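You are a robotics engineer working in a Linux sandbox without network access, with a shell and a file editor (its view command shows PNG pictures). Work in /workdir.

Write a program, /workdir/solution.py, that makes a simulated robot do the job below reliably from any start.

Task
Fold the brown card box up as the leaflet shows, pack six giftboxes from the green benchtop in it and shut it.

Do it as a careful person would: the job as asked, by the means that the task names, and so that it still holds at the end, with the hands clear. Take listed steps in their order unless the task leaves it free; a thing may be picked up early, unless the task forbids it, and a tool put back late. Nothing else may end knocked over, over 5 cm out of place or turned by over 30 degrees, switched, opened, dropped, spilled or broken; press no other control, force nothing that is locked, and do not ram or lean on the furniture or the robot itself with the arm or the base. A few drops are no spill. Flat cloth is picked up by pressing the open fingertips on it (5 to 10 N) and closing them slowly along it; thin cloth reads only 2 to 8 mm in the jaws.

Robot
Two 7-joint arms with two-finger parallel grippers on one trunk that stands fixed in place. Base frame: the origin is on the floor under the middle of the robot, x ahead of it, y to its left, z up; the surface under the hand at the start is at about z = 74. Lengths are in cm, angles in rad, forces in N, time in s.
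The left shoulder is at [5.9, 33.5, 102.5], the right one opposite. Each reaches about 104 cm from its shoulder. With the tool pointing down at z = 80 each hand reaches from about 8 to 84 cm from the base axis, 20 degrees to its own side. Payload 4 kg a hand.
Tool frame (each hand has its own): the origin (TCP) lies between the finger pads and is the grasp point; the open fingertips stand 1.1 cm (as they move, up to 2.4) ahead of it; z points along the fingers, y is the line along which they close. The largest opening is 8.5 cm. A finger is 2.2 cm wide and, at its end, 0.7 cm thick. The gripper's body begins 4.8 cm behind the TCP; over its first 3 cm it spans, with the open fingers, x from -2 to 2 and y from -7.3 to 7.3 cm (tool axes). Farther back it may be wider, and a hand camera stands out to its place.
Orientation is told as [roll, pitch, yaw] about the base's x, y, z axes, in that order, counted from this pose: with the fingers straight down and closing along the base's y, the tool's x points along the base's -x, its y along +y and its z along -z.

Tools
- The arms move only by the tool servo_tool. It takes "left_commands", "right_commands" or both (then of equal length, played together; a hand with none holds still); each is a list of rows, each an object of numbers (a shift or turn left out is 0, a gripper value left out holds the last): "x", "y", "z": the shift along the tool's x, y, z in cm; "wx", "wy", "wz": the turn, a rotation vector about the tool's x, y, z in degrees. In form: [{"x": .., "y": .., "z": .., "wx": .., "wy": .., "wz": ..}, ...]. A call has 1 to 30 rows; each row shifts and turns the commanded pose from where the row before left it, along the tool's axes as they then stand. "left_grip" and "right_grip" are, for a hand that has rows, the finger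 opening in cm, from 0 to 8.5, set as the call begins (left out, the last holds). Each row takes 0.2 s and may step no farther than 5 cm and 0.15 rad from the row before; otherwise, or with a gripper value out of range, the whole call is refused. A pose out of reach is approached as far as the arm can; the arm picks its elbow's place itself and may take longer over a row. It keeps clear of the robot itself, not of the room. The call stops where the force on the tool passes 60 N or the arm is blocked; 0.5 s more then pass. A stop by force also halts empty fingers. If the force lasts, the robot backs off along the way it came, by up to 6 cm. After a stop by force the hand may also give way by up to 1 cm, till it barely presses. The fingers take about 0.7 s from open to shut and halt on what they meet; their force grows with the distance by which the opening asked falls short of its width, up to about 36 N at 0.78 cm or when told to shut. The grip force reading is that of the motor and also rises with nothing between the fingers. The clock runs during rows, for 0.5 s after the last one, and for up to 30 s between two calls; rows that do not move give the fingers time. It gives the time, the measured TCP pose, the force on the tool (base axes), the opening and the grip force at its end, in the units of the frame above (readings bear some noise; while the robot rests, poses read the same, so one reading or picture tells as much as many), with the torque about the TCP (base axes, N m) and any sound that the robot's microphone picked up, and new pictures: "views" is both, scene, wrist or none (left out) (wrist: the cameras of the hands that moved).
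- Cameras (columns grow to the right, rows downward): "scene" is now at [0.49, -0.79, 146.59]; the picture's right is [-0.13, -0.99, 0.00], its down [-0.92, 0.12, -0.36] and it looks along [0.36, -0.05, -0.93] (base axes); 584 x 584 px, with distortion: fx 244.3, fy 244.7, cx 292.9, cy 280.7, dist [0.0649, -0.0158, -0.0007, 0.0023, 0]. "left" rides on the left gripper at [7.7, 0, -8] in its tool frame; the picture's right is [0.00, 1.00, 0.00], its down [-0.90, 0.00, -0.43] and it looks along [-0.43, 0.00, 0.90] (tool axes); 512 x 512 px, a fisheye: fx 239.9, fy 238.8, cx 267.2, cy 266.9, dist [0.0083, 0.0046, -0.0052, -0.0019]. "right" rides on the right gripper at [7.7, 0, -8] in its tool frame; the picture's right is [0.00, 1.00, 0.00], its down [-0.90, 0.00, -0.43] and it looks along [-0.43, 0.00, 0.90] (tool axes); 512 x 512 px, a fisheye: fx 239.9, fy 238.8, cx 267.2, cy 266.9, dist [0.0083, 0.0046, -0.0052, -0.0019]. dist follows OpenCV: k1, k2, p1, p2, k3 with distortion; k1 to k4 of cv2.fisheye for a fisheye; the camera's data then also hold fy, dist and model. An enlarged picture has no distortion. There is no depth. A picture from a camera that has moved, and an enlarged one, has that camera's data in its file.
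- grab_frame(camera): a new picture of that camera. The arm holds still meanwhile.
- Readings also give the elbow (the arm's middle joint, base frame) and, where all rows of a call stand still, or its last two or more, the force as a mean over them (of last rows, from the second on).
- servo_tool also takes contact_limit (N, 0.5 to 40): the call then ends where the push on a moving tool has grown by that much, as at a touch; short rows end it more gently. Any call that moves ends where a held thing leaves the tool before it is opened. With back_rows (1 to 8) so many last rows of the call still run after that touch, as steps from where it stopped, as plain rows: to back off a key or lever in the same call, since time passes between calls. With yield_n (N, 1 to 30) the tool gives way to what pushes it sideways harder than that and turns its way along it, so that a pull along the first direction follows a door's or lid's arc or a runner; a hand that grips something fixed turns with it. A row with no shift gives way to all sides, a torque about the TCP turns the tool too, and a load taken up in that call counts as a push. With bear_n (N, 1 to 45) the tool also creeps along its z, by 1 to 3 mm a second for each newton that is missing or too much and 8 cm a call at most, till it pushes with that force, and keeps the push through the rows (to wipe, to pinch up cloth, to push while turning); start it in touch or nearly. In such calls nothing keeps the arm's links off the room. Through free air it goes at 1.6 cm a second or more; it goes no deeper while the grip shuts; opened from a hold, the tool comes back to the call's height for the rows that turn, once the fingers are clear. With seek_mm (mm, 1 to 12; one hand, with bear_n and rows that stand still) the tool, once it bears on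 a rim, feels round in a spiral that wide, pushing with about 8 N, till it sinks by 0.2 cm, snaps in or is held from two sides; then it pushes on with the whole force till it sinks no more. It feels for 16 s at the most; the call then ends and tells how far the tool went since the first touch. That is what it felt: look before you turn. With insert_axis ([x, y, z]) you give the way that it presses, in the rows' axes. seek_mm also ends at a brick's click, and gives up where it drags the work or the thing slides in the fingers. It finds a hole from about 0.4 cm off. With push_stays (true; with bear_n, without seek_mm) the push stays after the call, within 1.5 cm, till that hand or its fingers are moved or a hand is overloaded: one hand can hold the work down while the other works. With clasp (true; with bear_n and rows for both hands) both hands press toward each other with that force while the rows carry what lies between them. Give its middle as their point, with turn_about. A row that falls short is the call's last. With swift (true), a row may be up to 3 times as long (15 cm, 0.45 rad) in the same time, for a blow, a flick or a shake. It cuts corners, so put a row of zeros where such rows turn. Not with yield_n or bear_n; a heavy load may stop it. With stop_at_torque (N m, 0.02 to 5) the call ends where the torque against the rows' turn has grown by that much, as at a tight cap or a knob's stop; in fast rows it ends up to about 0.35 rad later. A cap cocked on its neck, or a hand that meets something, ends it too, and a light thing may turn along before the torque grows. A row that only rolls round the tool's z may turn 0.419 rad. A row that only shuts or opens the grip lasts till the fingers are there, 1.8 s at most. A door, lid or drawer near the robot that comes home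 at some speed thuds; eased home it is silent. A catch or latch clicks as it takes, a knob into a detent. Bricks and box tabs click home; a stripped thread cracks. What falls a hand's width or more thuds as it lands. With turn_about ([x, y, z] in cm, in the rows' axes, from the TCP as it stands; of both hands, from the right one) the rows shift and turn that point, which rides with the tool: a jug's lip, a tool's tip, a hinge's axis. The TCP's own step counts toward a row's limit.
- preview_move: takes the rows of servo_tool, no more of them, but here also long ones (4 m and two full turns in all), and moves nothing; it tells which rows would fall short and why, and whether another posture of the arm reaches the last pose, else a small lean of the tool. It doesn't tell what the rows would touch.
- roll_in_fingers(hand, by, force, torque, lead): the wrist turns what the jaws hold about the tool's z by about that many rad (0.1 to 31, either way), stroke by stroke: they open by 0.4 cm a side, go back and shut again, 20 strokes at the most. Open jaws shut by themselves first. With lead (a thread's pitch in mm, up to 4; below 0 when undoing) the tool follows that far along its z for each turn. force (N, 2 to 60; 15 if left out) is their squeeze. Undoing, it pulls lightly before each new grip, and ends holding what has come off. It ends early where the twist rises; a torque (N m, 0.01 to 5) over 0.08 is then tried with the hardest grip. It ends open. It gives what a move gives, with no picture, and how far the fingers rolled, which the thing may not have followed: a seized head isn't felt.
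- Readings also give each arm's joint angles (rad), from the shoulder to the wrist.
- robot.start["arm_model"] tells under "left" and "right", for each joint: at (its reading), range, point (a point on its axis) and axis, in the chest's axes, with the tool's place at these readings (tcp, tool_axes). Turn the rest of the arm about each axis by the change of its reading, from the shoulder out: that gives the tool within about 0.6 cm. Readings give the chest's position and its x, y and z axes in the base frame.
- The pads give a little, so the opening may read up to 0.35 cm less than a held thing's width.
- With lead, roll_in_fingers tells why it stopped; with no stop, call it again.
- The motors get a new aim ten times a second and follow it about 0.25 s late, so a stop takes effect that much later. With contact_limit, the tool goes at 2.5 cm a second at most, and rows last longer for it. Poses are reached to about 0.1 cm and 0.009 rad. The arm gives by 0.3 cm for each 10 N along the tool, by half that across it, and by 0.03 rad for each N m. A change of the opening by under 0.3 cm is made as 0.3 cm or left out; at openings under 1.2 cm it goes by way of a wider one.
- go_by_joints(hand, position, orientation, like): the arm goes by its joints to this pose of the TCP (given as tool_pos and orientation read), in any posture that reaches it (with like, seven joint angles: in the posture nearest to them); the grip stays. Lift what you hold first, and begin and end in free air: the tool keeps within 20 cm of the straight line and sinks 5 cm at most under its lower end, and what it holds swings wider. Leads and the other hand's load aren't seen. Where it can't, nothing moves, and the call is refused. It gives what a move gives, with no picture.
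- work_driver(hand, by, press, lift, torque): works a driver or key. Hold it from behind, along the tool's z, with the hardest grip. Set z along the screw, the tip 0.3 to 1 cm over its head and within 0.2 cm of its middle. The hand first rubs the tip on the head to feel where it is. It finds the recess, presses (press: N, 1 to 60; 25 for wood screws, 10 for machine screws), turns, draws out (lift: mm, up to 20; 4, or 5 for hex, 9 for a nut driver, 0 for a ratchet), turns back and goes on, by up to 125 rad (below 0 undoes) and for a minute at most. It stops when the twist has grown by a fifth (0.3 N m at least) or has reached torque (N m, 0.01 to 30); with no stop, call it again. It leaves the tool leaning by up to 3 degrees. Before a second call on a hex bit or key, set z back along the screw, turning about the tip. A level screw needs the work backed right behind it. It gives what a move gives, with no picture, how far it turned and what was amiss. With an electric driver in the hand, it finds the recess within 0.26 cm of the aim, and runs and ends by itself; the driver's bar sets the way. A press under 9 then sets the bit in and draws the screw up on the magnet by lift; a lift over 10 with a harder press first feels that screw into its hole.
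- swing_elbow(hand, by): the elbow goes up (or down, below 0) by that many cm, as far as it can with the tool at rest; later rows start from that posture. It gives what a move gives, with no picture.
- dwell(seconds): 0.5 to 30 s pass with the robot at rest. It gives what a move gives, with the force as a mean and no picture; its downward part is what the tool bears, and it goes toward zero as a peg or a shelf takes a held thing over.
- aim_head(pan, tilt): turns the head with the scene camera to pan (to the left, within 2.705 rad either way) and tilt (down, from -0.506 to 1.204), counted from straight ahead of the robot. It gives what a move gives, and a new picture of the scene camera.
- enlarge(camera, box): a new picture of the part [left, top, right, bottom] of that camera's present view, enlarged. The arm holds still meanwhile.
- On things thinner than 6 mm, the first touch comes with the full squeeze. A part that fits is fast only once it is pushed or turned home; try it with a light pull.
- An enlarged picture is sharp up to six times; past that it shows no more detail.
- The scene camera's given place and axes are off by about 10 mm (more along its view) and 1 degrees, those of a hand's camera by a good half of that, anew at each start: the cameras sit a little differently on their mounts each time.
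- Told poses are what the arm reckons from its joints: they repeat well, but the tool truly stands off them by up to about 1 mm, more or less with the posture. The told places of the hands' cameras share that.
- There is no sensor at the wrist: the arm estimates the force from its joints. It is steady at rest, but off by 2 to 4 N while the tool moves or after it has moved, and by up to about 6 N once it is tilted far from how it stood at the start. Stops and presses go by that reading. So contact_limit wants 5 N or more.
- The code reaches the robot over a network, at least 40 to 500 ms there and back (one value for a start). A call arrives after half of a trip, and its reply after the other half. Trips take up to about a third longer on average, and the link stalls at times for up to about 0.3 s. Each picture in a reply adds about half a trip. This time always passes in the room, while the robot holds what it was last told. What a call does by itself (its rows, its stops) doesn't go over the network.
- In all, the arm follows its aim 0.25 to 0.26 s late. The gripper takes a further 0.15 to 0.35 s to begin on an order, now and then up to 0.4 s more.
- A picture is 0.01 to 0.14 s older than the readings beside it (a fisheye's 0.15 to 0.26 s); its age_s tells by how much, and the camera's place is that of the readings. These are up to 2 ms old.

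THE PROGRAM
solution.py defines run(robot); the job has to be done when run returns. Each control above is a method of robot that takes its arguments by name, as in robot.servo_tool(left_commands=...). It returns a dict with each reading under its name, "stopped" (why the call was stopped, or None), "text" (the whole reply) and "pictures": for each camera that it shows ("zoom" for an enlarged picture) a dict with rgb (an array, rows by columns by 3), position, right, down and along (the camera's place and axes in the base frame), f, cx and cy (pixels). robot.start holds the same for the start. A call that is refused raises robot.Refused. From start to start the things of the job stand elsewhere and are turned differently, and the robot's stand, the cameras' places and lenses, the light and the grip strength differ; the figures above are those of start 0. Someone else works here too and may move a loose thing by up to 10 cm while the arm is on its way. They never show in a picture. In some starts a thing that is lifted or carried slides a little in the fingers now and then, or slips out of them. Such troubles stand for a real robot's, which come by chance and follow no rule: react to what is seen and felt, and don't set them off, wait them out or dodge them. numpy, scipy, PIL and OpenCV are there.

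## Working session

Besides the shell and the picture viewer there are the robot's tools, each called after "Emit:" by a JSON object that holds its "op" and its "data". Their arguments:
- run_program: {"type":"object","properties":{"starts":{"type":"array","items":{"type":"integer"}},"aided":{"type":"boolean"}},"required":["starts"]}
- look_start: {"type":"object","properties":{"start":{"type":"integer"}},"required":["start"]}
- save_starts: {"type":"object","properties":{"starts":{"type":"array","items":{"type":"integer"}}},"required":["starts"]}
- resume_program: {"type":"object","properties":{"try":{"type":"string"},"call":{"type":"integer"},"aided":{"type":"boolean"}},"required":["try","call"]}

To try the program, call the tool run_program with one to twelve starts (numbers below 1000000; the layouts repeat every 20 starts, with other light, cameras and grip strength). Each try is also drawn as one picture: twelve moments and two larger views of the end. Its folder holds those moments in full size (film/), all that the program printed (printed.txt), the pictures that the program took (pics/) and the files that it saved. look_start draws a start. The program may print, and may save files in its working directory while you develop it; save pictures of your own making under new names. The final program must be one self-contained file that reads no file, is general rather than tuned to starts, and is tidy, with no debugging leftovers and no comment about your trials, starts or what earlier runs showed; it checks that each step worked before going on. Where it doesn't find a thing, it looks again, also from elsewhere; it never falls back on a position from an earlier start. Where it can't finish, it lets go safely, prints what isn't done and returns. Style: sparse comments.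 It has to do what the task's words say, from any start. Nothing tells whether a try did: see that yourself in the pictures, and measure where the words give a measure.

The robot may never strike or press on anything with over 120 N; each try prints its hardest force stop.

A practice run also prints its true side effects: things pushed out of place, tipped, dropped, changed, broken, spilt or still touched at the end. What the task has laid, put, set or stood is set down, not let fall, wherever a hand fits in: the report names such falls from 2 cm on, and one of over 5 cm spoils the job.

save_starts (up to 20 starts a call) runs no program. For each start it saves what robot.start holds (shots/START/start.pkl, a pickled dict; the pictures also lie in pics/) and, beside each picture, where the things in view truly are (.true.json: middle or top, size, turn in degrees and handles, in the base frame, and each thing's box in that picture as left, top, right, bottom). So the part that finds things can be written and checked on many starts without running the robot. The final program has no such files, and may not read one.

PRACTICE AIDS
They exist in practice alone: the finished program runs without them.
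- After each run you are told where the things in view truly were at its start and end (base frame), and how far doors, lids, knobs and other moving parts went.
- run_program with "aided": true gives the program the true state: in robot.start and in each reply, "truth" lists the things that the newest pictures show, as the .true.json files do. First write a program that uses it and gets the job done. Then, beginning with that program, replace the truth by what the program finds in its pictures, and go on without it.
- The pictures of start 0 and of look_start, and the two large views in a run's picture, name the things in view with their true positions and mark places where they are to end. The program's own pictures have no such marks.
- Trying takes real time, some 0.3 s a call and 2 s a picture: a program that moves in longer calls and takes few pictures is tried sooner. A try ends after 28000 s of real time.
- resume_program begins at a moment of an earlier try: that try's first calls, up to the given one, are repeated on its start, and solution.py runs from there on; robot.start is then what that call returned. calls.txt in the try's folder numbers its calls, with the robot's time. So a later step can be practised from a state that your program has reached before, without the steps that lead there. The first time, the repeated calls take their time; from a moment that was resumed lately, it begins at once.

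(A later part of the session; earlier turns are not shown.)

```bash
cd /workdir; sed -n 312,376p src/c_job.py; cat src/dbg.py src/x_drop.py src/x_res.py src/res.py
```

```text
            arms.move(h, [pad(-11, z, 30, -4.2) for z in (8, 8, 8, 3)], grip=4.2, step=1.5)
            arms.move(h, [pad(u, z, 30, -4.2) for u, z in ((-9.3, 3), (-8.2, 3.4), (-7.1, 3.55))], step=0.3)
            arms.move(h, [pad(-7.1, 3.55, 30, -3.3)] * 2 + [pad(-7.25, 3.4, 0, -3.3)], grip=3.3, step=0.3)
        self.box.update({'front wall': 90, 'wall top': 90, 'inner wall': 90})
        if arms.width(h) > 4.6:
            raise Blocked('a finger gave way')

        # The tabs only scrape over the base if the inner wall is pinched by its very edge.
        R = pad(0, 0, 0)[1]
        arms.move(h, [pad(-4.2, 2.3, 0, 3.3)], grip=3.3, step=0.3)
        for pull in (0.1, 0.4, 0.7):
            arms.move(h, [pad(-4.15, 0.35, 0, 3.3)] * 3, grip=3.3, step=0.3)
            for opening in (2.6, 1.9, 1.3, 0):
                u = -7.3 + max(opening, 0.9) / 2 - pull * (opening < 2)
                arms.move(h, [((u, 0, 0.4 + 1.1 * abs(cs(side)[1])), R)] * 4, grip=opening, step=0.3)
            if arms.width(h) < 1.15:
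                break
        arms.move(h, [((-6.7, 0, 0.7), R)] * 3, grip=1.3)
        arms.move(h, [((-6.7, 0, 0.9), R)] * 3 + [((-6.8, 0, 7), R)], grip=2.5, step=1)
        for v in (0, 5 * h):
            if arms.heard.count('click') < 2:
                arms.move(h, [((-6.5, v, 6.5), R)] * 3 + [((-6.5, v, 4.8), R)], grip=0)
                arms.move(h, [((-6.5, v, 2.8), R)] * 3, step=0.15)
                arms.move(h, [((-6.5, v, 7), R)], step=0.5)
        if arms.heard.count('click') < 2:
            raise Blocked('the tabs did not click')

    # Back wall and lid flap

    def raise_back(self, top=88, stay=47):
        """Tilting the tray up bends the back wall, and leaves the lid flat on the bench for its wings."""
        begin = self.box['tilt'] if self.box['tilt'] > 8 else 0

        def paths(lean, shift, place, count=6):
            angles = np.linspace(begin, top, count)
            return self.tilt_poses(1, angles, lean, shift * np.minimum((angles - begin) / 50, 1), place)

        # The further the hands end up leaning, the further they must keep from whatever stands behind the blank.
        ahead = -self.local(self.home)[0]
        options = [(lean, shift - ahead, place) for shift in (-8, -12, -16, -19) for lean in (35, 45, 25, 15)
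                   for place in (1, 3) if shift + 33.4 * cs(top - lean)[1] < 20]
        lean, shift, place = self.arms.choose(options, paths)
        self.take_sides(1, begin, lean, place)
        self.swing(paths(lean, shift, place, 20))
        self.arms.wait(8)
        self.arms.play(self.tilt_poses(1, np.linspace(top, stay, 12), lean, shift, place))
        self.leave_sides(1, stay, lean, shift, place)
        self.box.update({'tilt': 43, 'back wall': 43})

    def lower_tray(self):
        arms, angle, home = self.arms, self.box['tilt'], self.local(self.home)[0]

        def later(shift, h):
            return {k: [(tip + X * shift, R) for tip, R in path] for k, path in self.shut_reach(h).items()}

        shift, _ = arms.rank([(home + s, h) for s in (0, -2, -4, -5.5, -7) for h in BOTH], later)[0]

        def paths(lean, place, count=4):
            shares = np.linspace(0, 1, count)
            return self.tilt_poses(1, angle * (1 - shares), lean, shift * np.minimum(1.2 * shares, 1), place)

        lean, place = arms.choose([(lean, place) for lean in (25, 35, 15, 5) for place in (1, 3)], paths)
        self.take_sides(1, angle, lean, place)
        self.swing(paths(lean, place, 16))
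        self.leave_sides(1, 0, lean, shift, place)


# ---- development hooks ----
import pickle, sys, traceback, time
def log(*a):
    with open('log.txt', 'a') as f:
        f.write(' '.join(map(str, a)) + '\n')
def fmt(a, n=2):
    return '(' + ' '.join(f'{x:.{n}f}' for x in a) + ')'
TRUE, SEEN, TGIFTS = {}, {}, {}
class Spy:
    def __init__(s, robot):
        s.__dict__.update(robot=robot, n=0, start=robot.start, Refused=robot.Refused, last=robot.start)
        read_truth(robot.start)
    def __getattr__(s, name):
        def call(**kw):
            s.n += 1
            s.last = getattr(s.robot, name)(**kw)
            read_truth(s.last)
            return s.last
        return call
def read_truth(r):
    for t in r.get('truth', []):
        if t['name'] == 'brown card box':
            a = t['tilt']; yaw = t['yaw'] + 90; k = BASE_U * (1 - cs(a)[0])
            SEEN.update(x=t['centre'][0] - k * cs(yaw)[0], y=t['centre'][1] - k * cs(yaw)[1], yaw=yaw, tilt=a)
        elif 'now' in t:
            SEEN[t['name'][15:]] = t['now']
        elif t['name'] == 'giftbox':
            TGIFTS[tuple(t['centre'])] = t
    TRUE.update(SEEN)
GROUPS = (('T', ['tilt']), ('S', ['left side', 'right side']), ('EF', ['left front ear', 'right front ear']), ('EB', ['left back ear', 'right back ear']),
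          ('F', ['front wall', 'wall top', 'inner wall']), ('B', ['back wall', 'lid', 'lid flap']), ('W', ['left lid wing', 'right lid wing']))
def show(seen):
    return ' '.join(tag + ':' + '/'.join(f'{seen[n]:.0f}' if n in seen else '?' for n in names) for tag, names in GROUPS if any(abs(seen.get(n, 0)) > 0.5 for n in names))
def caller(skip):
    f = sys._getframe(2)
    while f.f_code.co_name in skip: f = f.f_back
    return f
_grab, _track, _find, _calib = Eyes.grab, Eyes.track, Eyes.find_gifts, Eyes.calibrate
def d_grab(e):
    SEEN.clear(); TGIFTS.clear(); return _grab(e)
def d_track(e, free=(), wide=False, sprung=()):
    before = dict(e.box); t0 = time.time(); ok = _track(e, free, wide, sprung); b = e.box; who = caller(()).f_code.co_name
    pickle.dump(dict(before=before, box=dict(b), seen=dict(SEEN), true=dict(TRUE), gifts=list(TGIFTS.values()), free=free, known=e.gifts, width={h: JOB.arms.width(h) for h in BOTH}), open(f'v{e.robot.n:03d}.pkl', 'wb'))
    o = f'[{e.robot.n}] {who} sh{overlap(e.shots, b, box_slabs)[1]:.2f}'; bad = not ok
    if apart(b, before, 0.2) > 0.7 and not wide: o += f" MOVED{fmt((vec(b['x'] - before['x'], b['y'] - before['y'], 0) @ rot(Z, b['yaw']))[:2], 1)}{b['yaw'] - before['yaw']:+.0f}"
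    if 'x' in SEEN:
        d = vec(b['x'] - SEEN['x'], b['y'] - SEEN['y'], 0) @ rot(Z, b['yaw']); dy = b['yaw'] - SEEN['yaw']
        o += f' err{fmt(d[:2], 1)}{dy:+.1f}'; bad |= who != 'survey' and (np.abs(d).max() > 0.32 or abs(dy) > 1.5)
    o += ''.join(f" {n}={b[n]:.0f}" + (f"({SEEN[n]:.0f})" if n in SEEN else '') for n in free)
    bad |= any(abs(b[n] - SEEN.get(n, b[n])) > 6 for n in free)
    log(('!' if bad else ' ') + o, '|' if free else '', show(SEEN) if free else '', '' if ok else 'LOST')
    return ok
def d_find(e, shots):
    seen = _find(e, shots); bad = []
    for g in seen if TGIFTS and caller(()).f_code.co_name != 'survey' else []:
        p = min(TGIFTS, key=lambda p: np.hypot(p[0] - g['x'], p[1] - g['y'])); d = np.hypot(p[0] - g['x'], p[1] - g['y'])
        if d > 1: bad.append(f"{d:.1f}@{fmt(JOB.place(g), 0)}")
    if bad or len(e.gifts) != 6: log(f'{"!" if bad else " "}[{e.robot.n}] gifts seen {len(seen)} known {len(e.gifts)} true {len(TGIFTS)}', *bad)
    return seen
def d_calib(e, shots, **spread):
    z = e.box['z']; ok = _calib(e, shots, **spread)
    log(f" calib {'' if ok else 'FAILED '}z {z:.2f}>{e.box['z']:.2f}", fmt([overlap([s], e.box, box_slabs)[1] for s in shots]) if spread else ''); return ok
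Eyes.grab, Eyes.track, Eyes.find_gifts, Eyes.calibrate = d_grab, d_track, d_find, d_calib
_choose, _play, _retreat, _pack_one, _fit_gift = Arms.choose, Arms.play, Job.retreat, Job.pack_one, fit_gift
def d_choose(s, options, paths):
    o = _choose(s, options, paths); k = s.rank(options, paths).index(o)
    m = min(s.margin(h, *p) for h, path in paths(*o).items() for p in path)
    who = sys._getframe(1).f_code.co_name; bad = 'fall short' in s.robot.last['text']
    if o is not options[0] or m < 4 or bad: log(f'{"!" if m < 1 or k or bad else " "}  {who} {fmt(o, 1)} room {m:.1f} rank {k}', s.robot.last['text'][:130] if bad else '')
    return o
_untwist = Arms.untwist
def d_untwist(s, h):
    q = s.reply[NAME[h] + '_joint angles'][5:]; _untwist(s, h); r = s.reply[NAME[h] + '_joint angles'][5:]
    if min(q) < 0: log(f'{"!" if min(r) < 0 else " "}  [{s.robot.n}] untwist {h} {q} > {r}')
Arms.untwist = d_untwist
def d_play(s, paths, grip=None, step=4.0, **kw):
    f = caller(('move', 'press', 'play', '_play')) if 0 else sys._getframe(1)
    while f.f_code.co_name in ('move', 'press', 'x_play'): f = f.f_back
    try:
        _play(s, paths, grip, step, **kw)
    finally:
        with open('moves.txt', 'a') as o:
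            o.write(f'[{s.robot.n}] {f.f_code.co_name}:{f.f_lineno} ' + ' | '.join(f"{NAME[h][0]} {fmt(s.pose(h)[0])} d{fmt(s.pose(h, True)[0] - s.pose(h)[0], 1)} F{fmt(s.force(h), 0)} w{s.width(h):.2f} s{swivel(s, h):.0f} q{fmt(np.degrees(s.reply[NAME[h] + '_joint angles'])[4:], 0)}" for h in paths) + ' ' + str(s.reply.get('heard', '')) + '\n')
        extra = [l for l in s.reply['text'].split('\n') if not l.startswith(('left_', 'right_', 'chest', 'head', 't:', 'stops so far')) and 'joints allow a turn' not in l]
        if extra and not (f.f_code.co_name == 'set_down' and 'as was asked' in extra[0]):
            log(f'{" " if "click" in extra[0] else "!"}  [{s.robot.n}] {f.f_code.co_name}:{f.f_lineno}', ' '.join(extra)[:200])
def swivel(s, h):
    p, R = s.tool(h); out = p - 31 * R[:, 2] - s.shoulder[h]; out /= np.linalg.norm(out)
    up = Z - out * out[2]; up /= np.linalg.norm(up); e = vec(*s.reply[NAME[h] + '_elbow']) - s.shoulder[h]
    return -h * np.degrees(np.arctan2(e @ np.cross(out, up), e @ up))
def d_retreat(j):
    if sys.exc_info()[1]: log('!RETREAT', [f'{f.name}:{f.lineno}' for f in traceback.extract_tb(sys.exc_info()[2]) if f.name not in ('move', 'd_play', 'play', 'check', 'ensure', 'd_pack_one')][-3:], str(sys.exc_info()[1])[:60])
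    _retreat(j)
def d_pack_one(j, g):
    r = j.plan_grasp(g); log(f'{"!" if r[0] < 0.3 or g["pitch"] or j.inside(g) else " "}  [{j.arms.robot.n}] gift {fmt(j.place(g), 0)} p{g["pitch"]} z{g["z"] - j.box["z"]:.1f} room {r[0]:.1f} slot {r[2]}'); _pack_one(j, g)
def fit_gift(shots, box, gift, others=(), **spread):
    out = _fit_gift(shots, box, gift, others, **spread)
    if spread:
        g = out[0]; t = min(TGIFTS, key=lambda p: abs(p[2] - g['z'] - 0.8) + np.hypot(p[0] - g['x'], p[1] - g['y']), default=None)
        loc = lambda x, y, z: fmt((vec(x - gift['x'], y - gift['y'], z - gift['z']) @ rot(Z, box['yaw'])), 1)
        log(f"   held {loc(g['x'], g['y'], g['z'])} p{g['pitch']:.0f} {out[1]:.2f}/{out[2]:.2f}", f"true {loc(t[0], t[1], t[2] - 0.8)} t{TGIFTS[t].get('tilt')}" if t else '')
    return out
Arms.choose, Arms.play, Job.retreat, Job.pack_one = d_choose, d_play, d_retreat, d_pack_one
def run(robot):
    global JOB
    if RESUME: robot.start['pictures'] = {n: dict(rgb=np.full((8, 8, 3), 99), cx=0, cy=0, f=1, right=X, down=Y, along=Z) for n in ('left', 'right')}
    JOB = Job(Spy(robot)); t0 = time.time()
    try:
        steps = list(JOB.steps())
        if RESUME:
            st = pickle.loads(RESUME)
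            JOB.eyes.box.update(st['box']); JOB.eyes.gifts = [{'pitch': 0, **g} for g in st['gifts']]; JOB.__dict__.update(st['job']); JOB.arms.__dict__.update(st['arms'])
            TRUE.update(st['true']); JOB.arms.robot.n = st['call']; JOB.set_frame()
        for i in STEPS or range(len(steps)):
            log(f'-- step {i} at call {JOB.arms.robot.n}')
            pickle.dump(dict(box=JOB.box, gifts=JOB.eyes.gifts, job={k: v for k, v in JOB.__dict__.items() if k not in ('arms', 'eyes', 'box')}, true=TRUE, call=JOB.arms.robot.n,
                             arms={k: getattr(JOB.arms, k) for k in ('command', 'grip', 'origin', 'axes')}), open(f'state{i}.pkl', 'wb'))
            JOB.ensure(*steps[i][1:])
        log(f'!DONE {JOB.arms.robot.n} calls {time.time() - t0:.0f}s', show(TRUE))
    except Exception:
        log('!CRASH', [f'{f.name}:{f.lineno}' for f in traceback.extract_tb(sys.exc_info()[2])][1:], repr(sys.exc_info()[1]))
        JOB.arms.robot.grab_frame(camera='scene')
STEPS = RESUME = None
def peek(tag=''):
    JOB.eyes.grab(); log('!  peek', tag, show(SEEN))

DROPS = [(-3.0, 8.0, 20), None, None, None, (0, 8.4, 20), None, None, (-2, 8.3, 0), None, None, None, (2, 8.6, 35)]
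_carry = Job.carry
def x_carry(j, h, R, held, slot, depth):
    arms = j.arms; d = DROPS.pop(0) if DROPS else None
    if not d or abs(arms.pose(h)[0][1]) < 10: return _carry(j, h, R, held, slot, depth)
    du, dv, t = d
    z = depth + RIM + 0.65; u, v, _ = arms.pose(h)[0]
    arms.move(h, [((u, v, z), R)], step=1.2, carrying=True)
    turn = rot(Z, t) @ held
    arms.move(h, [((min(u, 3.1), v, z), R), ((du, (dv + 0.3) * h, z), turn)], step=2.5, carrying=True)
    arms.move(h, [((du, (dv + 0.3) * h, z), turn), ((du, (dv - 3) * h, z), turn)], step=1.2, grip=5.2)
    raise Blocked('dropped')
Job.carry = x_carry

STEPS = list(range(12, 14))
RESUME = b'\x80\x04\x95\xbe\t\x00\x00\x00\x00\x00\x00}\x94(\x8c\x03box\x94}\x94(\x8c\x03yaw\x94\x8c\x16numpy._core.multiarray\x94\x8c\x06scalar\x94\x93\x94\x8c\x05numpy\x94\x8c\x05dtype\x94\x93\x94\x8c\x02f8\x94\x89\x88\x87\x94R\x94(K\x03\x8c\x01<\x94NNNJ\xff\xff\xff\xffJ\xff\xff\xff\xffK\x00t\x94bC\x08R\x12\xad\xd0\x85/#\xc0\x94\x86\x94R\x94\x8c\x04tilt\x94h\x06h\x0cC\x08\xf6\xef\x8b\x8f\x95a\xe5\xbf\x94\x86\x94R\x94\x8c\nfront wall\x94h\x06h\x0cC\x08r\xa9\xb4\xfdk;V@\x94\x86\x94R\x94\x8c\x08wall top\x94KZ\x8c\ninner wall\x94KZ\x8c\tback wall\x94h\x06h\x0cC\x08\x9145;\x02\xaeB@\x94\x86\x94R\x94\x8c\x03lid\x94G\x00\x00\x00\x00\x00\x00\x00\x00\x8c\x08lid flap\x94h\x06h\x0cC\x082\x91*Z\x7f\xdbF@\x94\x86\x94R\x94\x8c\tleft side\x94KY\x8c\x0eleft front ear\x94KV\x8c\rleft back ear\x94KV\x8c\rleft lid wing\x94h\x06h\x0cC\x08\xeb\x943\x00\x87wX@\x94\x86\x94R\x94\x8c\nright side\x94KY\x8c\x0fright front ear\x94KX\x8c\x0eright back ear\x94KX\x8c\x0eright lid wing\x94h\x06h\x0cC\x08\xd6\xd7\xc4\xf1\xa2BX@\x94\x86\x94R\x94K\x01K\x00\x86\x94h\x06h\x0cC\x08 \x9ab\xa4\x14\x8d\xd7?\x94\x86\x94R\x94K\x01K\x01\x86\x94h\x06h\x0cC\x08\x12\x9aa\xe9;\xb1\xd1\xbf\x94\x86\x94R\x94K\x01K\x02\x86\x94h\x06h\x0cC\x08\xd37\xb0\xf0\xb7<\xe7?\x94\x86\x94R\x94K\x01K\x03\x86\x94h\x06h\x0cC\x087fLPR\xf8\xc1\xbf\x94\x86\x94R\x94K\x01K\x04\x86\x94h\x06h\x0cC\x08<\x98Xkd\x13\xe4?\x94\x86\x94R\x94K\x01K\x05\x86\x94h\x06h\x0cC\x08r\xb0\xf8A\xda\xe6\xd4\xbf\x94\x86\x94R\x94J\xff\xff\xff\xffK\x00\x86\x94h\x06h\x0cC\x08$\x16\xa7\xd7\x89o\xd8?\x94\x86\x94R\x94J\xff\xff\xff\xffK\x01\x86\x94h\x06h\x0cC\x08D\x18D<\x94\xe3\xc9\xbf\x94\x86\x94R\x94J\xff\xff\xff\xffK\x02\x86\x94h\x06h\x0cC\x08\xf4\xa04\xb8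;b\xdc?\x94\x86\x94R\x94J\xff\xff\xff\xffK\x03\x86\x94h\x06h\x0cC\x08+rj\xb5QO\xd2?\x94\x86\x94R\x94J\xff\xff\xff\xffK\x04\x86\x94h\x06h\x0cC\x08\x0e\x96\xc5\x16\xf4\xa7\xcf\xbf\x94\x86\x94R\x94J\xff\xff\xff\xffK\x05\x86\x94h\x06h\x0cC\x08\xd2%\xae\x12GY\xd4?\x94\x86\x94R\x94\x8c\x01x\x94h\x06h\x0cC\x08\xc9\x1a9s\xe8\xa0B@\x94\x86\x94R\x94\x8c\x01y\x94h\x06h\x0cC\x08\x0e\xbc\x93\x9f\x96\xfd\x16@\x94\x86\x94R\x94\x8c\x01z\x94h\x06h\x0cC\x08\x03\xb9]\xa3*zR@\x94\x86\x94R\x94u\x8c\x05gifts\x94]\x94(}\x94(hch\x06h\x0cC\x08\x80\xc7JT\xd7\x8eB@\x94\x86\x94R\x94hgh\x06h\x0cC\x08\x93\xbc\x9ac\xf3\x95,\xc0\x94\x86\x94R\x94hkh\x06h\x0cC\x08\x03\xb9]\xa3*zR@\x94\x86\x94R\x94h\x03h\x06h\x0cC\x08\xa1\xf10\xe9\x96\x00\x1e@\x94\x86\x94R\x94u}\x94(hch\x06h\x0cC\x08\x85\xd6W.\x16QA@\x94\x86\x94R\x94hgh\x06h\x0cC\x08|\xfb\x1c\xa5\xac0=@\x94\x86\x94R\x94hkh\x06h\x0cC\x08\x03\xb9]\xa3*zR@\x94\x86\x94R\x94h\x03h\x06h\x0cC\x08\xa1m\xd3\x08Y[\x1d@\x94\x86\x94R\x94u}\x94(hch\x06h\x0cC\x08\xc6\x98\xaa\xe0\xa86<@\x94\x86\x94R\x94hgh\x06h\x0cC\x08\xa5\xe3\xc4oR\xb0\'\xc0\x94\x86\x94R\x94hkh\x06h\x0cC\x08\x03\xb9]\xa3*zR@\x94\x86\x94R\x94h\x03h\x06h\x0cC\x08i\xd8c\x87\xf0\xee\n\xc0\x94\x86\x94R\x94u}\x94(hch\x06h\x0cC\x08\x8aR\x05\xff\xba/D@\x94\x86\x94R\x94hgh\x06h\x0cC\x08)\xcbp\x00\xf6\xdeA@\x94\x86\x94R\x94hkh\x06h\x0cC\x08\x03\xb9]\xa3*zR@\x94\x86\x94R\x94h\x03h\x06h\x0cC\x08$\x841\t\x1d\t+\xc0\x94\x86\x94R\x94u}\x94(hch\x06h\x0cC\x08cE\x9c\xa9\xf5\x1bG@\x94\x86\x94R\x94hgh\x06h\x0cC\x08s\xb5\xd4\xe2\xacd0\xc0\x94\x86\x94R\x94hkh\x06h\x0cC\x08\x03\xb9]\xa3*zR@\x94\x86\x94R\x94h\x03h\x06h\x0cC\x08\x7f.\x04\xbf\xfc\xf71@\x94\x86\x94R\x94u}\x94(hch\x06h\x0cC\x08\xd6\xe2)\xbaZ\x80:@\x94\x86\x94R\x94hgh\x06h\x0cC\x08\xc5\x11k\xc8\x82\x01@@\x94\x86\x94R\x94hkh\x06h\x0cC\x08\x03\xb9]\xa3*zR@\x94\x86\x94R\x94h\x03h\x06h\x0cC\x08\xeft\xea5\xdf\x9d\x1e@\x94\x86\x94R\x94ue\x8c\x03job\x94}\x94(\x8c\x06holder\x94N\x8c\x04home\x94h\x04\x8c\x0c_reconstruct\x94\x93\x94h\x07\x8c\x07ndarray\x94\x93\x94K\x00\x85\x94C\x01b\x94\x87\x94R\x94(K\x01K\x03\x85\x94h\t\x8c\x02f8\x94\x89\x88\x87\x94R\x94(K\x03h\rNNNJ\xff\xff\xff\xffJ\xff\xff\xff\xffK\x00t\x94b\x89C\x18`\xbeA\xd3\xb0\x0fC@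 0\xb6w3\x9d\x17@\x03\xb9]\xa3*zR@\x94t\x94bu\x8c\x04true\x94}\x94(hch\x06h\x0cC\x08fffff\xa6B@\x94\x86\x94R\x94hgh\x06h\x0cC\x08\x9a\x99\x99\x99\x99\x99\x17@\x94\x86\x94R\x94h\x03G\xc0$\x00\x00\x00\x00\x00\x00h\x12K\x00\x8c\x0eright back ear\x94G@V&fffff\x8c\x0eright lid wing\x94G@W\x99\x99\x99\x99\x99\x9a\x8c\tleft side\x94G@V`\x00\x00\x00\x00\x00\x8c\rleft back ear\x94G@U\x86fffff\x8c\nright side\x94G@V\x80\x00\x00\x00\x00\x00\x8c\tback wall\x94G@B\xcc\xcc\xcc\xcc\xcc\xcd\x8c\x0eleft front ear\x94G@V`\x00\x00\x00\x00\x00\x8c\x03lid\x94G?\xb9\x99\x99\x99\x99\x99\x9a\x8c\rleft lid wing\x94G@W\x80\x00\x00\x00\x00\x00\x8c\x0fright front ear\x94G@V`\x00\x00\x00\x00\x00\x8c\nfront wall\x94G@VL\xcc\xcc\xcc\xcc\xcd\x8c\x08wall top\x94G@W\x86fffff\x8c\ninner wall\x94G@U333333\x8c\x08lid flap\x94G@Hffffffu\x8c\x04call\x94K\xea\x8c\x04arms\x94}\x94(\x8c\x07command\x94}\x94(K\x01h\xc4h\xc6K\x00\x85\x94h\xc8\x87\x94R\x94(K\x01K\x03\x85\x94h\xce\x89C\x18\x85\xebQ\xb8\x1e%J@\x9a\x99\x99\x99\x99\xd92@)\\\x8f\xc2\xf5\x88W@\x94t\x94bh\xc4h\xc6K\x00\x85\x94h\xc8\x87\x94R\x94(K\x01K\x03K\x03\x86\x94h\xce\x89CH\x13\xb8\xab\x19\xdd\x82\xef\xbf\x1cfH \xe3\xd5\xc5?\x06\xb5\xf1\xd9\xd4\xdb\xa1\xbf\xean\xad\xfe)I\xc6?\xfb\xd7Bv\xf9\xcb\xee?{\xa0\x7f#H\xb0\xca\xbfh-\xb1\x1bMb`\xbfo\x1b\x82\xe2\xe9\x0e\xcb\xbf\x88\x0f+\xa5\xdaF\xef\xbf\x94t\x94b\x86\x94J\xff\xff\xff\xffh\xc4h\xc6K\x00\x85\x94h\xc8\x87\x94R\x94(K\x01K\x03\x85\x94h\xce\x89C\x18q=\n\xd7\xa3pG@\x14\xaeG\xe1z\x14\'\xc0H\xe1z\x14\xae\x87W@\x94t\x94bh\xc4h\xc6K\x00\x85\x94h\xc8\x87\x94R\x94(K\x01K\x03K\x03\x86\x94h\xce\x89CH\x987|\x8cb\x81\xef\xbf\x8d\x970\xaa\xbc\xd5\xc5?\x80"_\xdb\x8eO\xa4?\x89J=\xebdi\xc6?Pc <\x18\xd8\xee?)\x01\x16\xa3\x8f\xb0\xc9?`\xd4\xef\xf5Jbp\xbfY\xbf\x9e{\x83.\xca?\xdb-mW\xbbR\xef\xbf\x94t\x94b\x86\x94u\x8c\x04grip\x94}\x94(K\x01G@\x08\x00\x00\x00\x00\x00\x00J\xff\xff\xff\xffG@\x08\x00\x00\x00\x00\x00\x00u\x8c\x06origin\x94h\xc4h\xc6K\x00\x85\x94h\xc8\x87\x94R\x94(K\x01K\x03\x85\x94h\xce\x89C\x18\xc9\x1a9s\xe8\xa0B@\x0e\xbc\x93\x9f\x96\xfd\x16@\x03\xb9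]\xa3*zR@\x94t\x94b\x8c\x04axes\x94h\xc4h\xc6K\x00\x85\x94h\xc8\x87\x94R\x94(K\x01K\x03K\x03\x86\x94h\xce\x89CH\xf7v\xc1bs\x8d\xef?\xbf\xc8\x10\xd2\xa0T\xc5?\x00\x00\x00\x00\x00\x00\x00\x00\xbf\xc8\x10\xd2\xa0T\xc5\xbf\xf7v\xc1bs\x8d\xef?\x00\x00\x00\x00\x00\x00\x00\x00\x00\x00\x00\x00\x00\x00\x00\x00\x00\x00\x00\x00\x00\x00\x00\x00\x00\x00\x00\x00\x00\x00\xf0?\x94t\x94buu.'
# usage: res.py RUNDIR STEP [LAST] -> writes x_res.py (state at the start of STEP), prints the call to resume from
import sys, pickle, re
run, step = sys.argv[1], int(sys.argv[2])
last = int(sys.argv[3]) if len(sys.argv) > 3 else 13
st = pickle.load(open(f'/workdir/runs/{run}/state{step}.pkl', 'rb'))
open('/workdir/src/x_res.py', 'w').write(f'\nSTEPS = list(range({step}, {last + 1}))\nRESUME = {pickle.dumps(st)!r}\n')
print('resume at call', st['call'])
```

```bash
cd /workdir; ls runs/057*; cat runs/057*/log.txt | cut -c1-220 | tail -90; cat dev/t13.py dev/off.py dev/t11.py
```

```text
calls.txt
film
film.png
log.txt
moves.txt
pics
printed.txt
solution.py
state12.pkl
v238.pkl
v250.pkl
v257.pkl
v264.pkl
v268.pkl
v275.pkl
v281.pkl
v288.pkl
v295.pkl
v302.pkl
v306.pkl
v313.pkl
v319.pkl
v326.pkl
v333.pkl
v340.pkl
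v344.pkl
v351.pkl
v357.pkl
v364.pkl
v371.pkl
v378.pkl
v382.pkl
v394.pkl
v401.pkl
v408.pkl
v415.pkl
v419.pkl
v423.pkl
v427.pkl
v433.pkl
v440.pkl
v447.pkl
v454.pkl
v458.pkl
v465.pkl
v471.pkl
v478.pkl
v485.pkl
v498.pkl
v511.pkl
v515.pkl
v528.pkl
!  [321] drag:1054 stopped in row 13 (right hand): the force on the tool changed by as much as was asked; the commanded pose now lies on the row's line, as far along as the tool got
 [326] look sh0.99 MOVED(0.7 0.4)+0 err(-0.0 -0.2)+0.6   
!  [326] gift (-3 -7 18) p0 z0.2 room -0.3 slot (3.1, -5.9)
!  [328] drag:1054 stopped in row 13 (right hand): the force on the tool changed by as much as was asked; the commanded pose now lies on the row's line, as far along as the tool got
 [333] look sh0.99 MOVED(0.8 0.4)+0 err(0.0 -0.2)-0.3   
!  [333] gift (-3 -7 17) p0 z0.2 room -0.2 slot (3.1, -5.9)
!  [335] drag:1054 stopped in row 13 (right hand): the force on the tool changed by as much as was asked; the commanded pose now lies on the row's line, as far along as the tool got
 [340] look sh0.99 err(-0.1 -0.1)+0.6   
   [340] gift (-10 -25 8) p0 z0.0 room 0.5 slot (3.1, -5.9)
 [344] glance sh0.99 err(-0.1 -0.0)+0.6   
![344] gifts seen 6 known 6 true 6 1.5@(-3 -5 115)
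 [351] carry sh0.98 err(-0.0 -0.1)+0.6   
   held (-0.1 -0.1 0.0) p-0 0.93/0.72 true (-0.2 0.1 0.1) t0
 [357] look sh0.99 err(-0.0 -0.1)+0.6   
!  [357] gift (-3 -7 18) p0 z0.2 room -0.2 slot (-2.4, -5.9)
!  [359] drag:1054 stopped in row 13 (right hand): the force on the tool changed by as much as was asked; the commanded pose now lies on the row's line, as far along as the tool got
 [364] look sh0.99 err(-0.1 -0.2)+0.4   
!  [364] gift (-3 -7 18) p0 z0.2 room -0.1 slot (-2.4, -5.9)
!  [366] drag:1054 stopped in row 12 (right hand): the force on the tool changed by as much as was asked; the commanded pose now lies on the row's line, as far along as the tool got
 [371] look sh0.99 err(-0.0 -0.1)+0.2   
!  [371] gift (-3 -7 18) p0 z0.2 room -0.1 slot (-2.4, -5.9)
!  [373] drag:1054 stopped in row 13 (right hand): the force on the tool changed by as much as was asked; the commanded pose now lies on the row's line, as far along as the tool got
 [378] look sh0.99 err(0.1 -0.2)+0.1   
   [378] gift (-11 16 20) p0 z0.0 room 0.5 slot (3.1, 5.9)
 [382] glance sh0.99 err(0.1 -0.1)+0.1   
!RETREAT ['pack:1132', 'pack_one:1082', 'x_carry:1405'] dropped
 [394] look sh0.99 err(0.1 -0.2)+0.1   
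![394] gifts seen 7 known 7 true 6 2.4@(1 9 58)
!  [394] gift (1 9 58) p0 z0.0 room -0.8 slot (-2.4, 5.9)
!  [396] drag:1054 stopped in row 3 (left hand): the force on the tool changed by as much as was asked; the commanded pose now lies on the row's line, as far along as the tool got
 [401] look sh0.99 MOVED(-0.6 -0.4)+1 err(0.0 -0.2)-0.1   
![401] gifts seen 7 known 7 true 6 1.5@(1 8 4)
!  [401] gift (1 7 310) p90 z1.5 room 0.4 slot (3.1, 5.9)
!  [403] drag:1054 stopped in row 11 (left hand): the force on the tool changed by as much as was asked; the commanded pose now lies on the row's line, as far along as the tool got
 [408] look sh0.97 err(0.1 -0.2)+0.6   
!  [408] gift (2 4 17) p0 z0.2 room -0.0 slot (3.1, 5.9)
!  [410] drag:1054 stopped in row 7 (left hand): the force on the tool changed by as much as was asked; the commanded pose now lies on the row's line, as far along as the tool got
 [415] look sh0.98 err(0.0 -0.1)+0.6   
!  [415] gift (2 4 16) p0 z0.2 room 0.0 slot (3.1, 5.9)
 [419] glance sh0.98 err(-0.1 -0.2)+0.4   
 [419] gifts seen 4 known 5 true 6
!RETREAT ['pack:1132', 'pack_one:1072'] the giftbox has moved
 [423] look sh0.97 err(0.1 -0.2)+0.7   
!  [423] gift (2 4 16) p0 z0.2 room 0.0 slot (3.1, 5.9)
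 [427] glance sh0.98 err(-0.1 -0.2)+0.4   
!  [429] pack_one:1076 stopped in row 8 (left hand): the force on the tool changed by as much as was asked; the commanded pose now lies on the row's line, as far along as the tool got
!RETREAT ['pack:1132', 'pack_one:1076'] stopped in row 8 (left hand): the force on the tool changed 
 [433] look sh0.98 err(0.1 -0.2)+0.6   
!  [433] gift (2 4 16) p0 z0.2 room -0.2 slot (3.1, 5.9)
!  [435] drag:1054 stopped in row 6 (left hand): the force on the tool changed by as much as was asked; the commanded pose now lies on the row's line, as far along as the tool got
 [440] look sh0.98 err(0.1 -0.2)+0.6   
!  [440] gift (-3 -7 18) p0 z0.2 room -0.2 slot (-2.4, -5.9)
!  [442] drag:1054 stopped in row 13 (right hand): the force on the tool changed by as much as was asked; the commanded pose now lies on the row's line, as far along as the tool got
 [447] look sh0.98 err(0.0 -0.1)+0.5   
!  [447] gift (-3 -7 18) p0 z0.2 room -0.1 slot (-2.4, -5.9)
!  [449] drag:1054 stopped in row 13 (right hand): the force on the tool changed by as much as was asked; the commanded pose now lies on the row's line, as far along as the tool got
 [454] look sh0.98 err(0.0 -0.1)+0.4   
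   [454] gift (-20 17 18) p0 z0.0 room 0.5 slot (-2.4, 5.9)
   pack_one (17.6 -22.0) room 8.8 rank 0 
 [458] glance sh0.98 err(-0.0 -0.2)+0.2   
 [465] carry sh0.96 err(-0.0 -0.1)+0.3   
   held (-0.1 0.0 0.0) p-0 0.93/0.56 true (-0.2 -0.0 0.1) t0
 [471] look sh0.97 err(0.0 -0.1)+0.6   
!  [471] gift (-3 -7 17) p0 z0.2 room -0.1 slot (-2.4, -5.9)
!  [473] drag:1054 stopped in row 13 (right hand): the force on the tool changed by as much as was asked; the commanded pose now lies on the row's line, as far along as the tool got
 [478] look sh0.97 err(0.0 -0.1)+0.5   
!  [478] gift (-3 -6 18) p0 z0.2 room -0.1 slot (-2.4, -5.9)
!  [480] drag:1054 stopped in row 13 (right hand): the force on the tool changed by as much as was asked; the commanded pose now lies on the row's line, as far along as the tool got
 [485] look sh0.97 err(0.0 -0.1)+0.3   
 [485] gifts seen 4 known 4 true 6
 [488] gifts seen 4 known 4 true 6
!  [491] gift (-3 -6 17) p0 z0.2 room -0.1 slot (-2.4, -5.9)
!  [493] drag:1054 stopped in row 12 (right hand): the force on the tool changed by as much as was asked; the commanded pose now lies on the row's line, as far along as the tool got
 [498] look sh0.97 err(0.0 -0.2)+0.1   
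 [498] gifts seen 4 known 4 true 6
 [501] gifts seen 4 known 4 true 6
 [504] gifts seen 5 known 5 true 6
 [507] gifts seen 4 known 5 true 6
!  [507] gift (-3 -6 16) p0 z0.2 room 0.1 slot (-2.4, -5.9)
 [511] glance sh0.96 err(0.0 -0.1)-0.1   
![511] gifts seen 3 known 4 true 6 2.1@(-1 4 341)
!RETREAT ['pack:1132', 'pack_one:1072'] the giftbox has moved
 [515] look sh0.97 err(0.0 -0.1)+0.1   
 [515] gifts seen 4 known 4 true 6
 [518] gifts seen 4 known 4 true 6
!  [521] gift (-3 -6 16) p0 z0.2 room -0.0 slot (-2.4, -5.9)
!  [523] drag:1054 stopped in row 12 (right hand): the force on the tool changed by as much as was asked; the commanded pose now lies on the row's line, as far along as the tool got
 [528] look sh0.97 err(0.0 -0.1)+0.0   
 [528] gifts seen 4 known 4 true 6
!CRASH ['ensure:1237', 'pack:1140'] GiveUp('only 4 giftboxes are in the box')
# t13.py RUN size cols N... : gift spotting with the slip flag, overlay
import sys; sys.path.insert(0,'/workdir/dev')
from off import *
run=sys.argv[1]; ims=[]
for a in sys.argv[4:]:
    n=int(a.rstrip('vq')); v=load(run,n); box=v['box']; sh=shots_at(run,n); [s.count_undersides(box) for s in sh]
    gs=spot_gifts(sh,box,True); loc=lambda p:((p-position(box))@rot(Z,box['yaw'])).round(1)
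    print(n,' '.join(f"({loc(position(g))[0]} {loc(position(g))[1]} y{(g['yaw']-box['yaw'])%180:.0f} p{g['pitch']} z{g['z']-box['z']:.1f})" for g in gs))
    print('  true',' '.join(f"({loc(vec(*t['centre']))[0]} {loc(vec(*t['centre']))[1]} t{t['tilt']})" for t in v['gifts']))
    if 'q' in a: continue
    for q in sh:
        im=np.ascontiguousarray(q.picture['rgb'][...,::-1]) if 'v' not in a else np.dstack([127+127*q.gift]*3).astype('u1')
        for g in gs:
            for r in gift_slabs(g)[0]: cv2.polylines(im,[np.round(16*q.project(r,box)).astype('i4')],True,(255,0,0),1,cv2.LINE_AA,4)
        c=np.clip(q.project(position(box),box),110,402).astype(int)
        ims.append(cv2.resize(im[c[1]-110:c[1]+110,c[0]-110:c[0]+110],(int(sys.argv[2]),)*2,interpolation=cv2.INTER_CUBIC))
if ims: sheet(ims,int(sys.argv[3]))
import pickle, glob, json, time, sys, os
exec(open('/workdir/src/a_base.py').read() + open('/workdir/src/b_eyes.py').read())
W = float(os.environ.get('W', 0))
def picture(run, n, cam):
    f = f'/workdir/runs/{run}/pics/{n:03d}_{cam}'
    p = {k: np.array(v) if isinstance(v, list) else v for k, v in json.load(open(f + '.json')).items()}
    p['rgb'] = cv2.imread(f + '.png')[..., ::-1]; return p
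def load(run, n): return pickle.load(open(f'/workdir/runs/{run}/v{n:03d}.pkl', 'rb'))
def index(run, n):
    """picture numbers of the two grabs that end at (logged) call n"""
    calls = [l.split() for l in open(f'/workdir/runs/{run}/calls.txt')]
    k = sum(c[3] == 'grab_frame' for c in calls if c[0].isdigit() and int(c[0]) > n)
    nums = sorted(int(os.path.basename(f).split('_')[0]) for f in glob.glob(f'/workdir/runs/{run}/pics/*.png') if not os.path.basename(f).startswith('000'))
    return nums[-k - 2], nums[-k - 1]
def shots_at(run, n):
    a, b = index(run, n) if n else (0, 0)
    w = (load(run, n).get('width') if os.path.exists(f'/workdir/runs/{run}/v{n:03d}.pkl') else None) or {1: W, -1: W}
    return [Shot(h, picture(run, k, NAME[h]), w[h]) for h, k in ((1, a), (-1, b))]
def fresh(): return {**dict.fromkeys(['x', 'y', 'yaw', *PANELS, *MOUNT[1], *MOUNT[-1]], 0.0), 'z': 74.0}
def draw(shot, state, model=None, layer='card', size=None, lines=True):
    model = model or box_slabs
    im = np.ascontiguousarray(shot.picture['rgb'][..., ::-1]); k = 2; im = cv2.resize(im, None, fx=k, fy=k, interpolation=cv2.INTER_CUBIC)
    if lines:
        sl = model(state); which, n, off = shot.edges(sl, state, layer, 4)
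        for s in sl: cv2.polylines(im, [np.round(16 * (k * shot.project(s[1], state) + 0.5)).astype('i4')], True, (255, 0, 0), 1, cv2.LINE_AA, 4)
        mid = shot.project(np.hstack([(s + np.roll(s, -1, 1)) / 2 for s in sl])[which], state)
        for q, o in zip(mid + n * off[:, None], off): cv2.circle(im, tuple(np.round(k * q + 0.5).astype(int).tolist()), 2, (0, 255, 0) if abs(o) < 1 else (0, 0, 255), -1)
    return cv2.resize(im, (size, size), interpolation=cv2.INTER_AREA) if size else im
def sheet(ims, cols):
    while len(ims) % cols: ims.append(ims[0] * 0)
    cv2.imwrite('/workdir/pics/sheet.png', np.vstack([np.hstack(ims[i:i + cols]) for i in range(0, len(ims), cols)]))
# gift spotting on recorded looks: errors, misses, false finds, false tilts
import sys; sys.path.insert(0,'/workdir/dev')
import off
from off import *
from multiprocessing import Pool
import re
if os.environ.get('OLD'): exec(open('/workdir/dev/b_eyes_v1.py').read()); off.Shot=Shot
SL=int(os.environ.get('SL',1))
def one(a):
    run,n=a; v=load(run,n)
    calls=[l.split() for l in open(f'/workdir/runs/{run}/calls.txt')]
    try: sh=shots_at(run,n)
    except Exception as e: return None
    t0=time.process_time(); [x.count_undersides(v['box']) for x in sh if SL]; gs=spot_gifts(sh,v['box'],SL); T=v['gifts']; errs=[];bad=[]
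    for g in gs:
        if not T: break
        t=min(T,key=lambda t:np.hypot(t['centre'][0]-g['x'],t['centre'][1]-g['y'])); d=np.hypot(t['centre'][0]-g['x'],t['centre'][1]-g['y'])
        errs.append(d); uv=(vec(g['x']-v['box']['x'],g['y']-v['box']['y'],0)@rot(Z,v['box']['yaw']))[:2].round()
        if d>1 or g.get('pitch',0) or g['z']>v['box']['z']+1: bad.append(f"{d:.1f}@{uv} p{g.get('pitch',0):.0f} z{g['z']-v['box']['z']:.1f}")
    return run,n,len(gs),len(T),errs,bad,time.process_time()-t0
def index(run,n):
    calls=[l.split() for l in open(f'/workdir/runs/{run}/calls.txt')]
    g=[int(c[0]) for c in calls if c[0].isdigit() and c[3]=='grab_frame']
    nums=sorted(int(os.path.basename(f).split('_')[0]) for f in glob.glob(f'/workdir/runs/{run}/pics/*.png') if not os.path.basename(f).startswith('000'))
    k=[i for i in range(len(g)) if g[i]<=n][-1]; return nums[k-1],nums[k]
jobs=[]
for d in sorted(glob.glob('/workdir/runs/054_*')):
    run=os.path.basename(d); txt=open(d+'/log.txt').read()
    if '-- step 11' not in txt: continue
    jobs+=[(run,int(n)) for n in re.findall(r'\[(\d+)\] look',txt.split('-- step 13')[0].split('-- step 11')[1] if not os.environ.get('ALL') else txt)]
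if __name__=='__main__':
    with Pool(os.cpu_count()) as p: R=[r for r in p.map(one,jobs) if r]
    K=0; E=np.concatenate([r[4] for r in R])
    print(len(R),'looks; seen',sum(r[2] for r in R),'true',sum(r[3] for r in R),'err p50/p90/p99',np.percentile(E,[50,90,99]).round(2),'time',np.mean([r[6] for r in R]).round(2))
    for r in R:
        if r[5] and (K:=K+1)<15: print(r[0],r[1],r[2],r[3],r[5])
```

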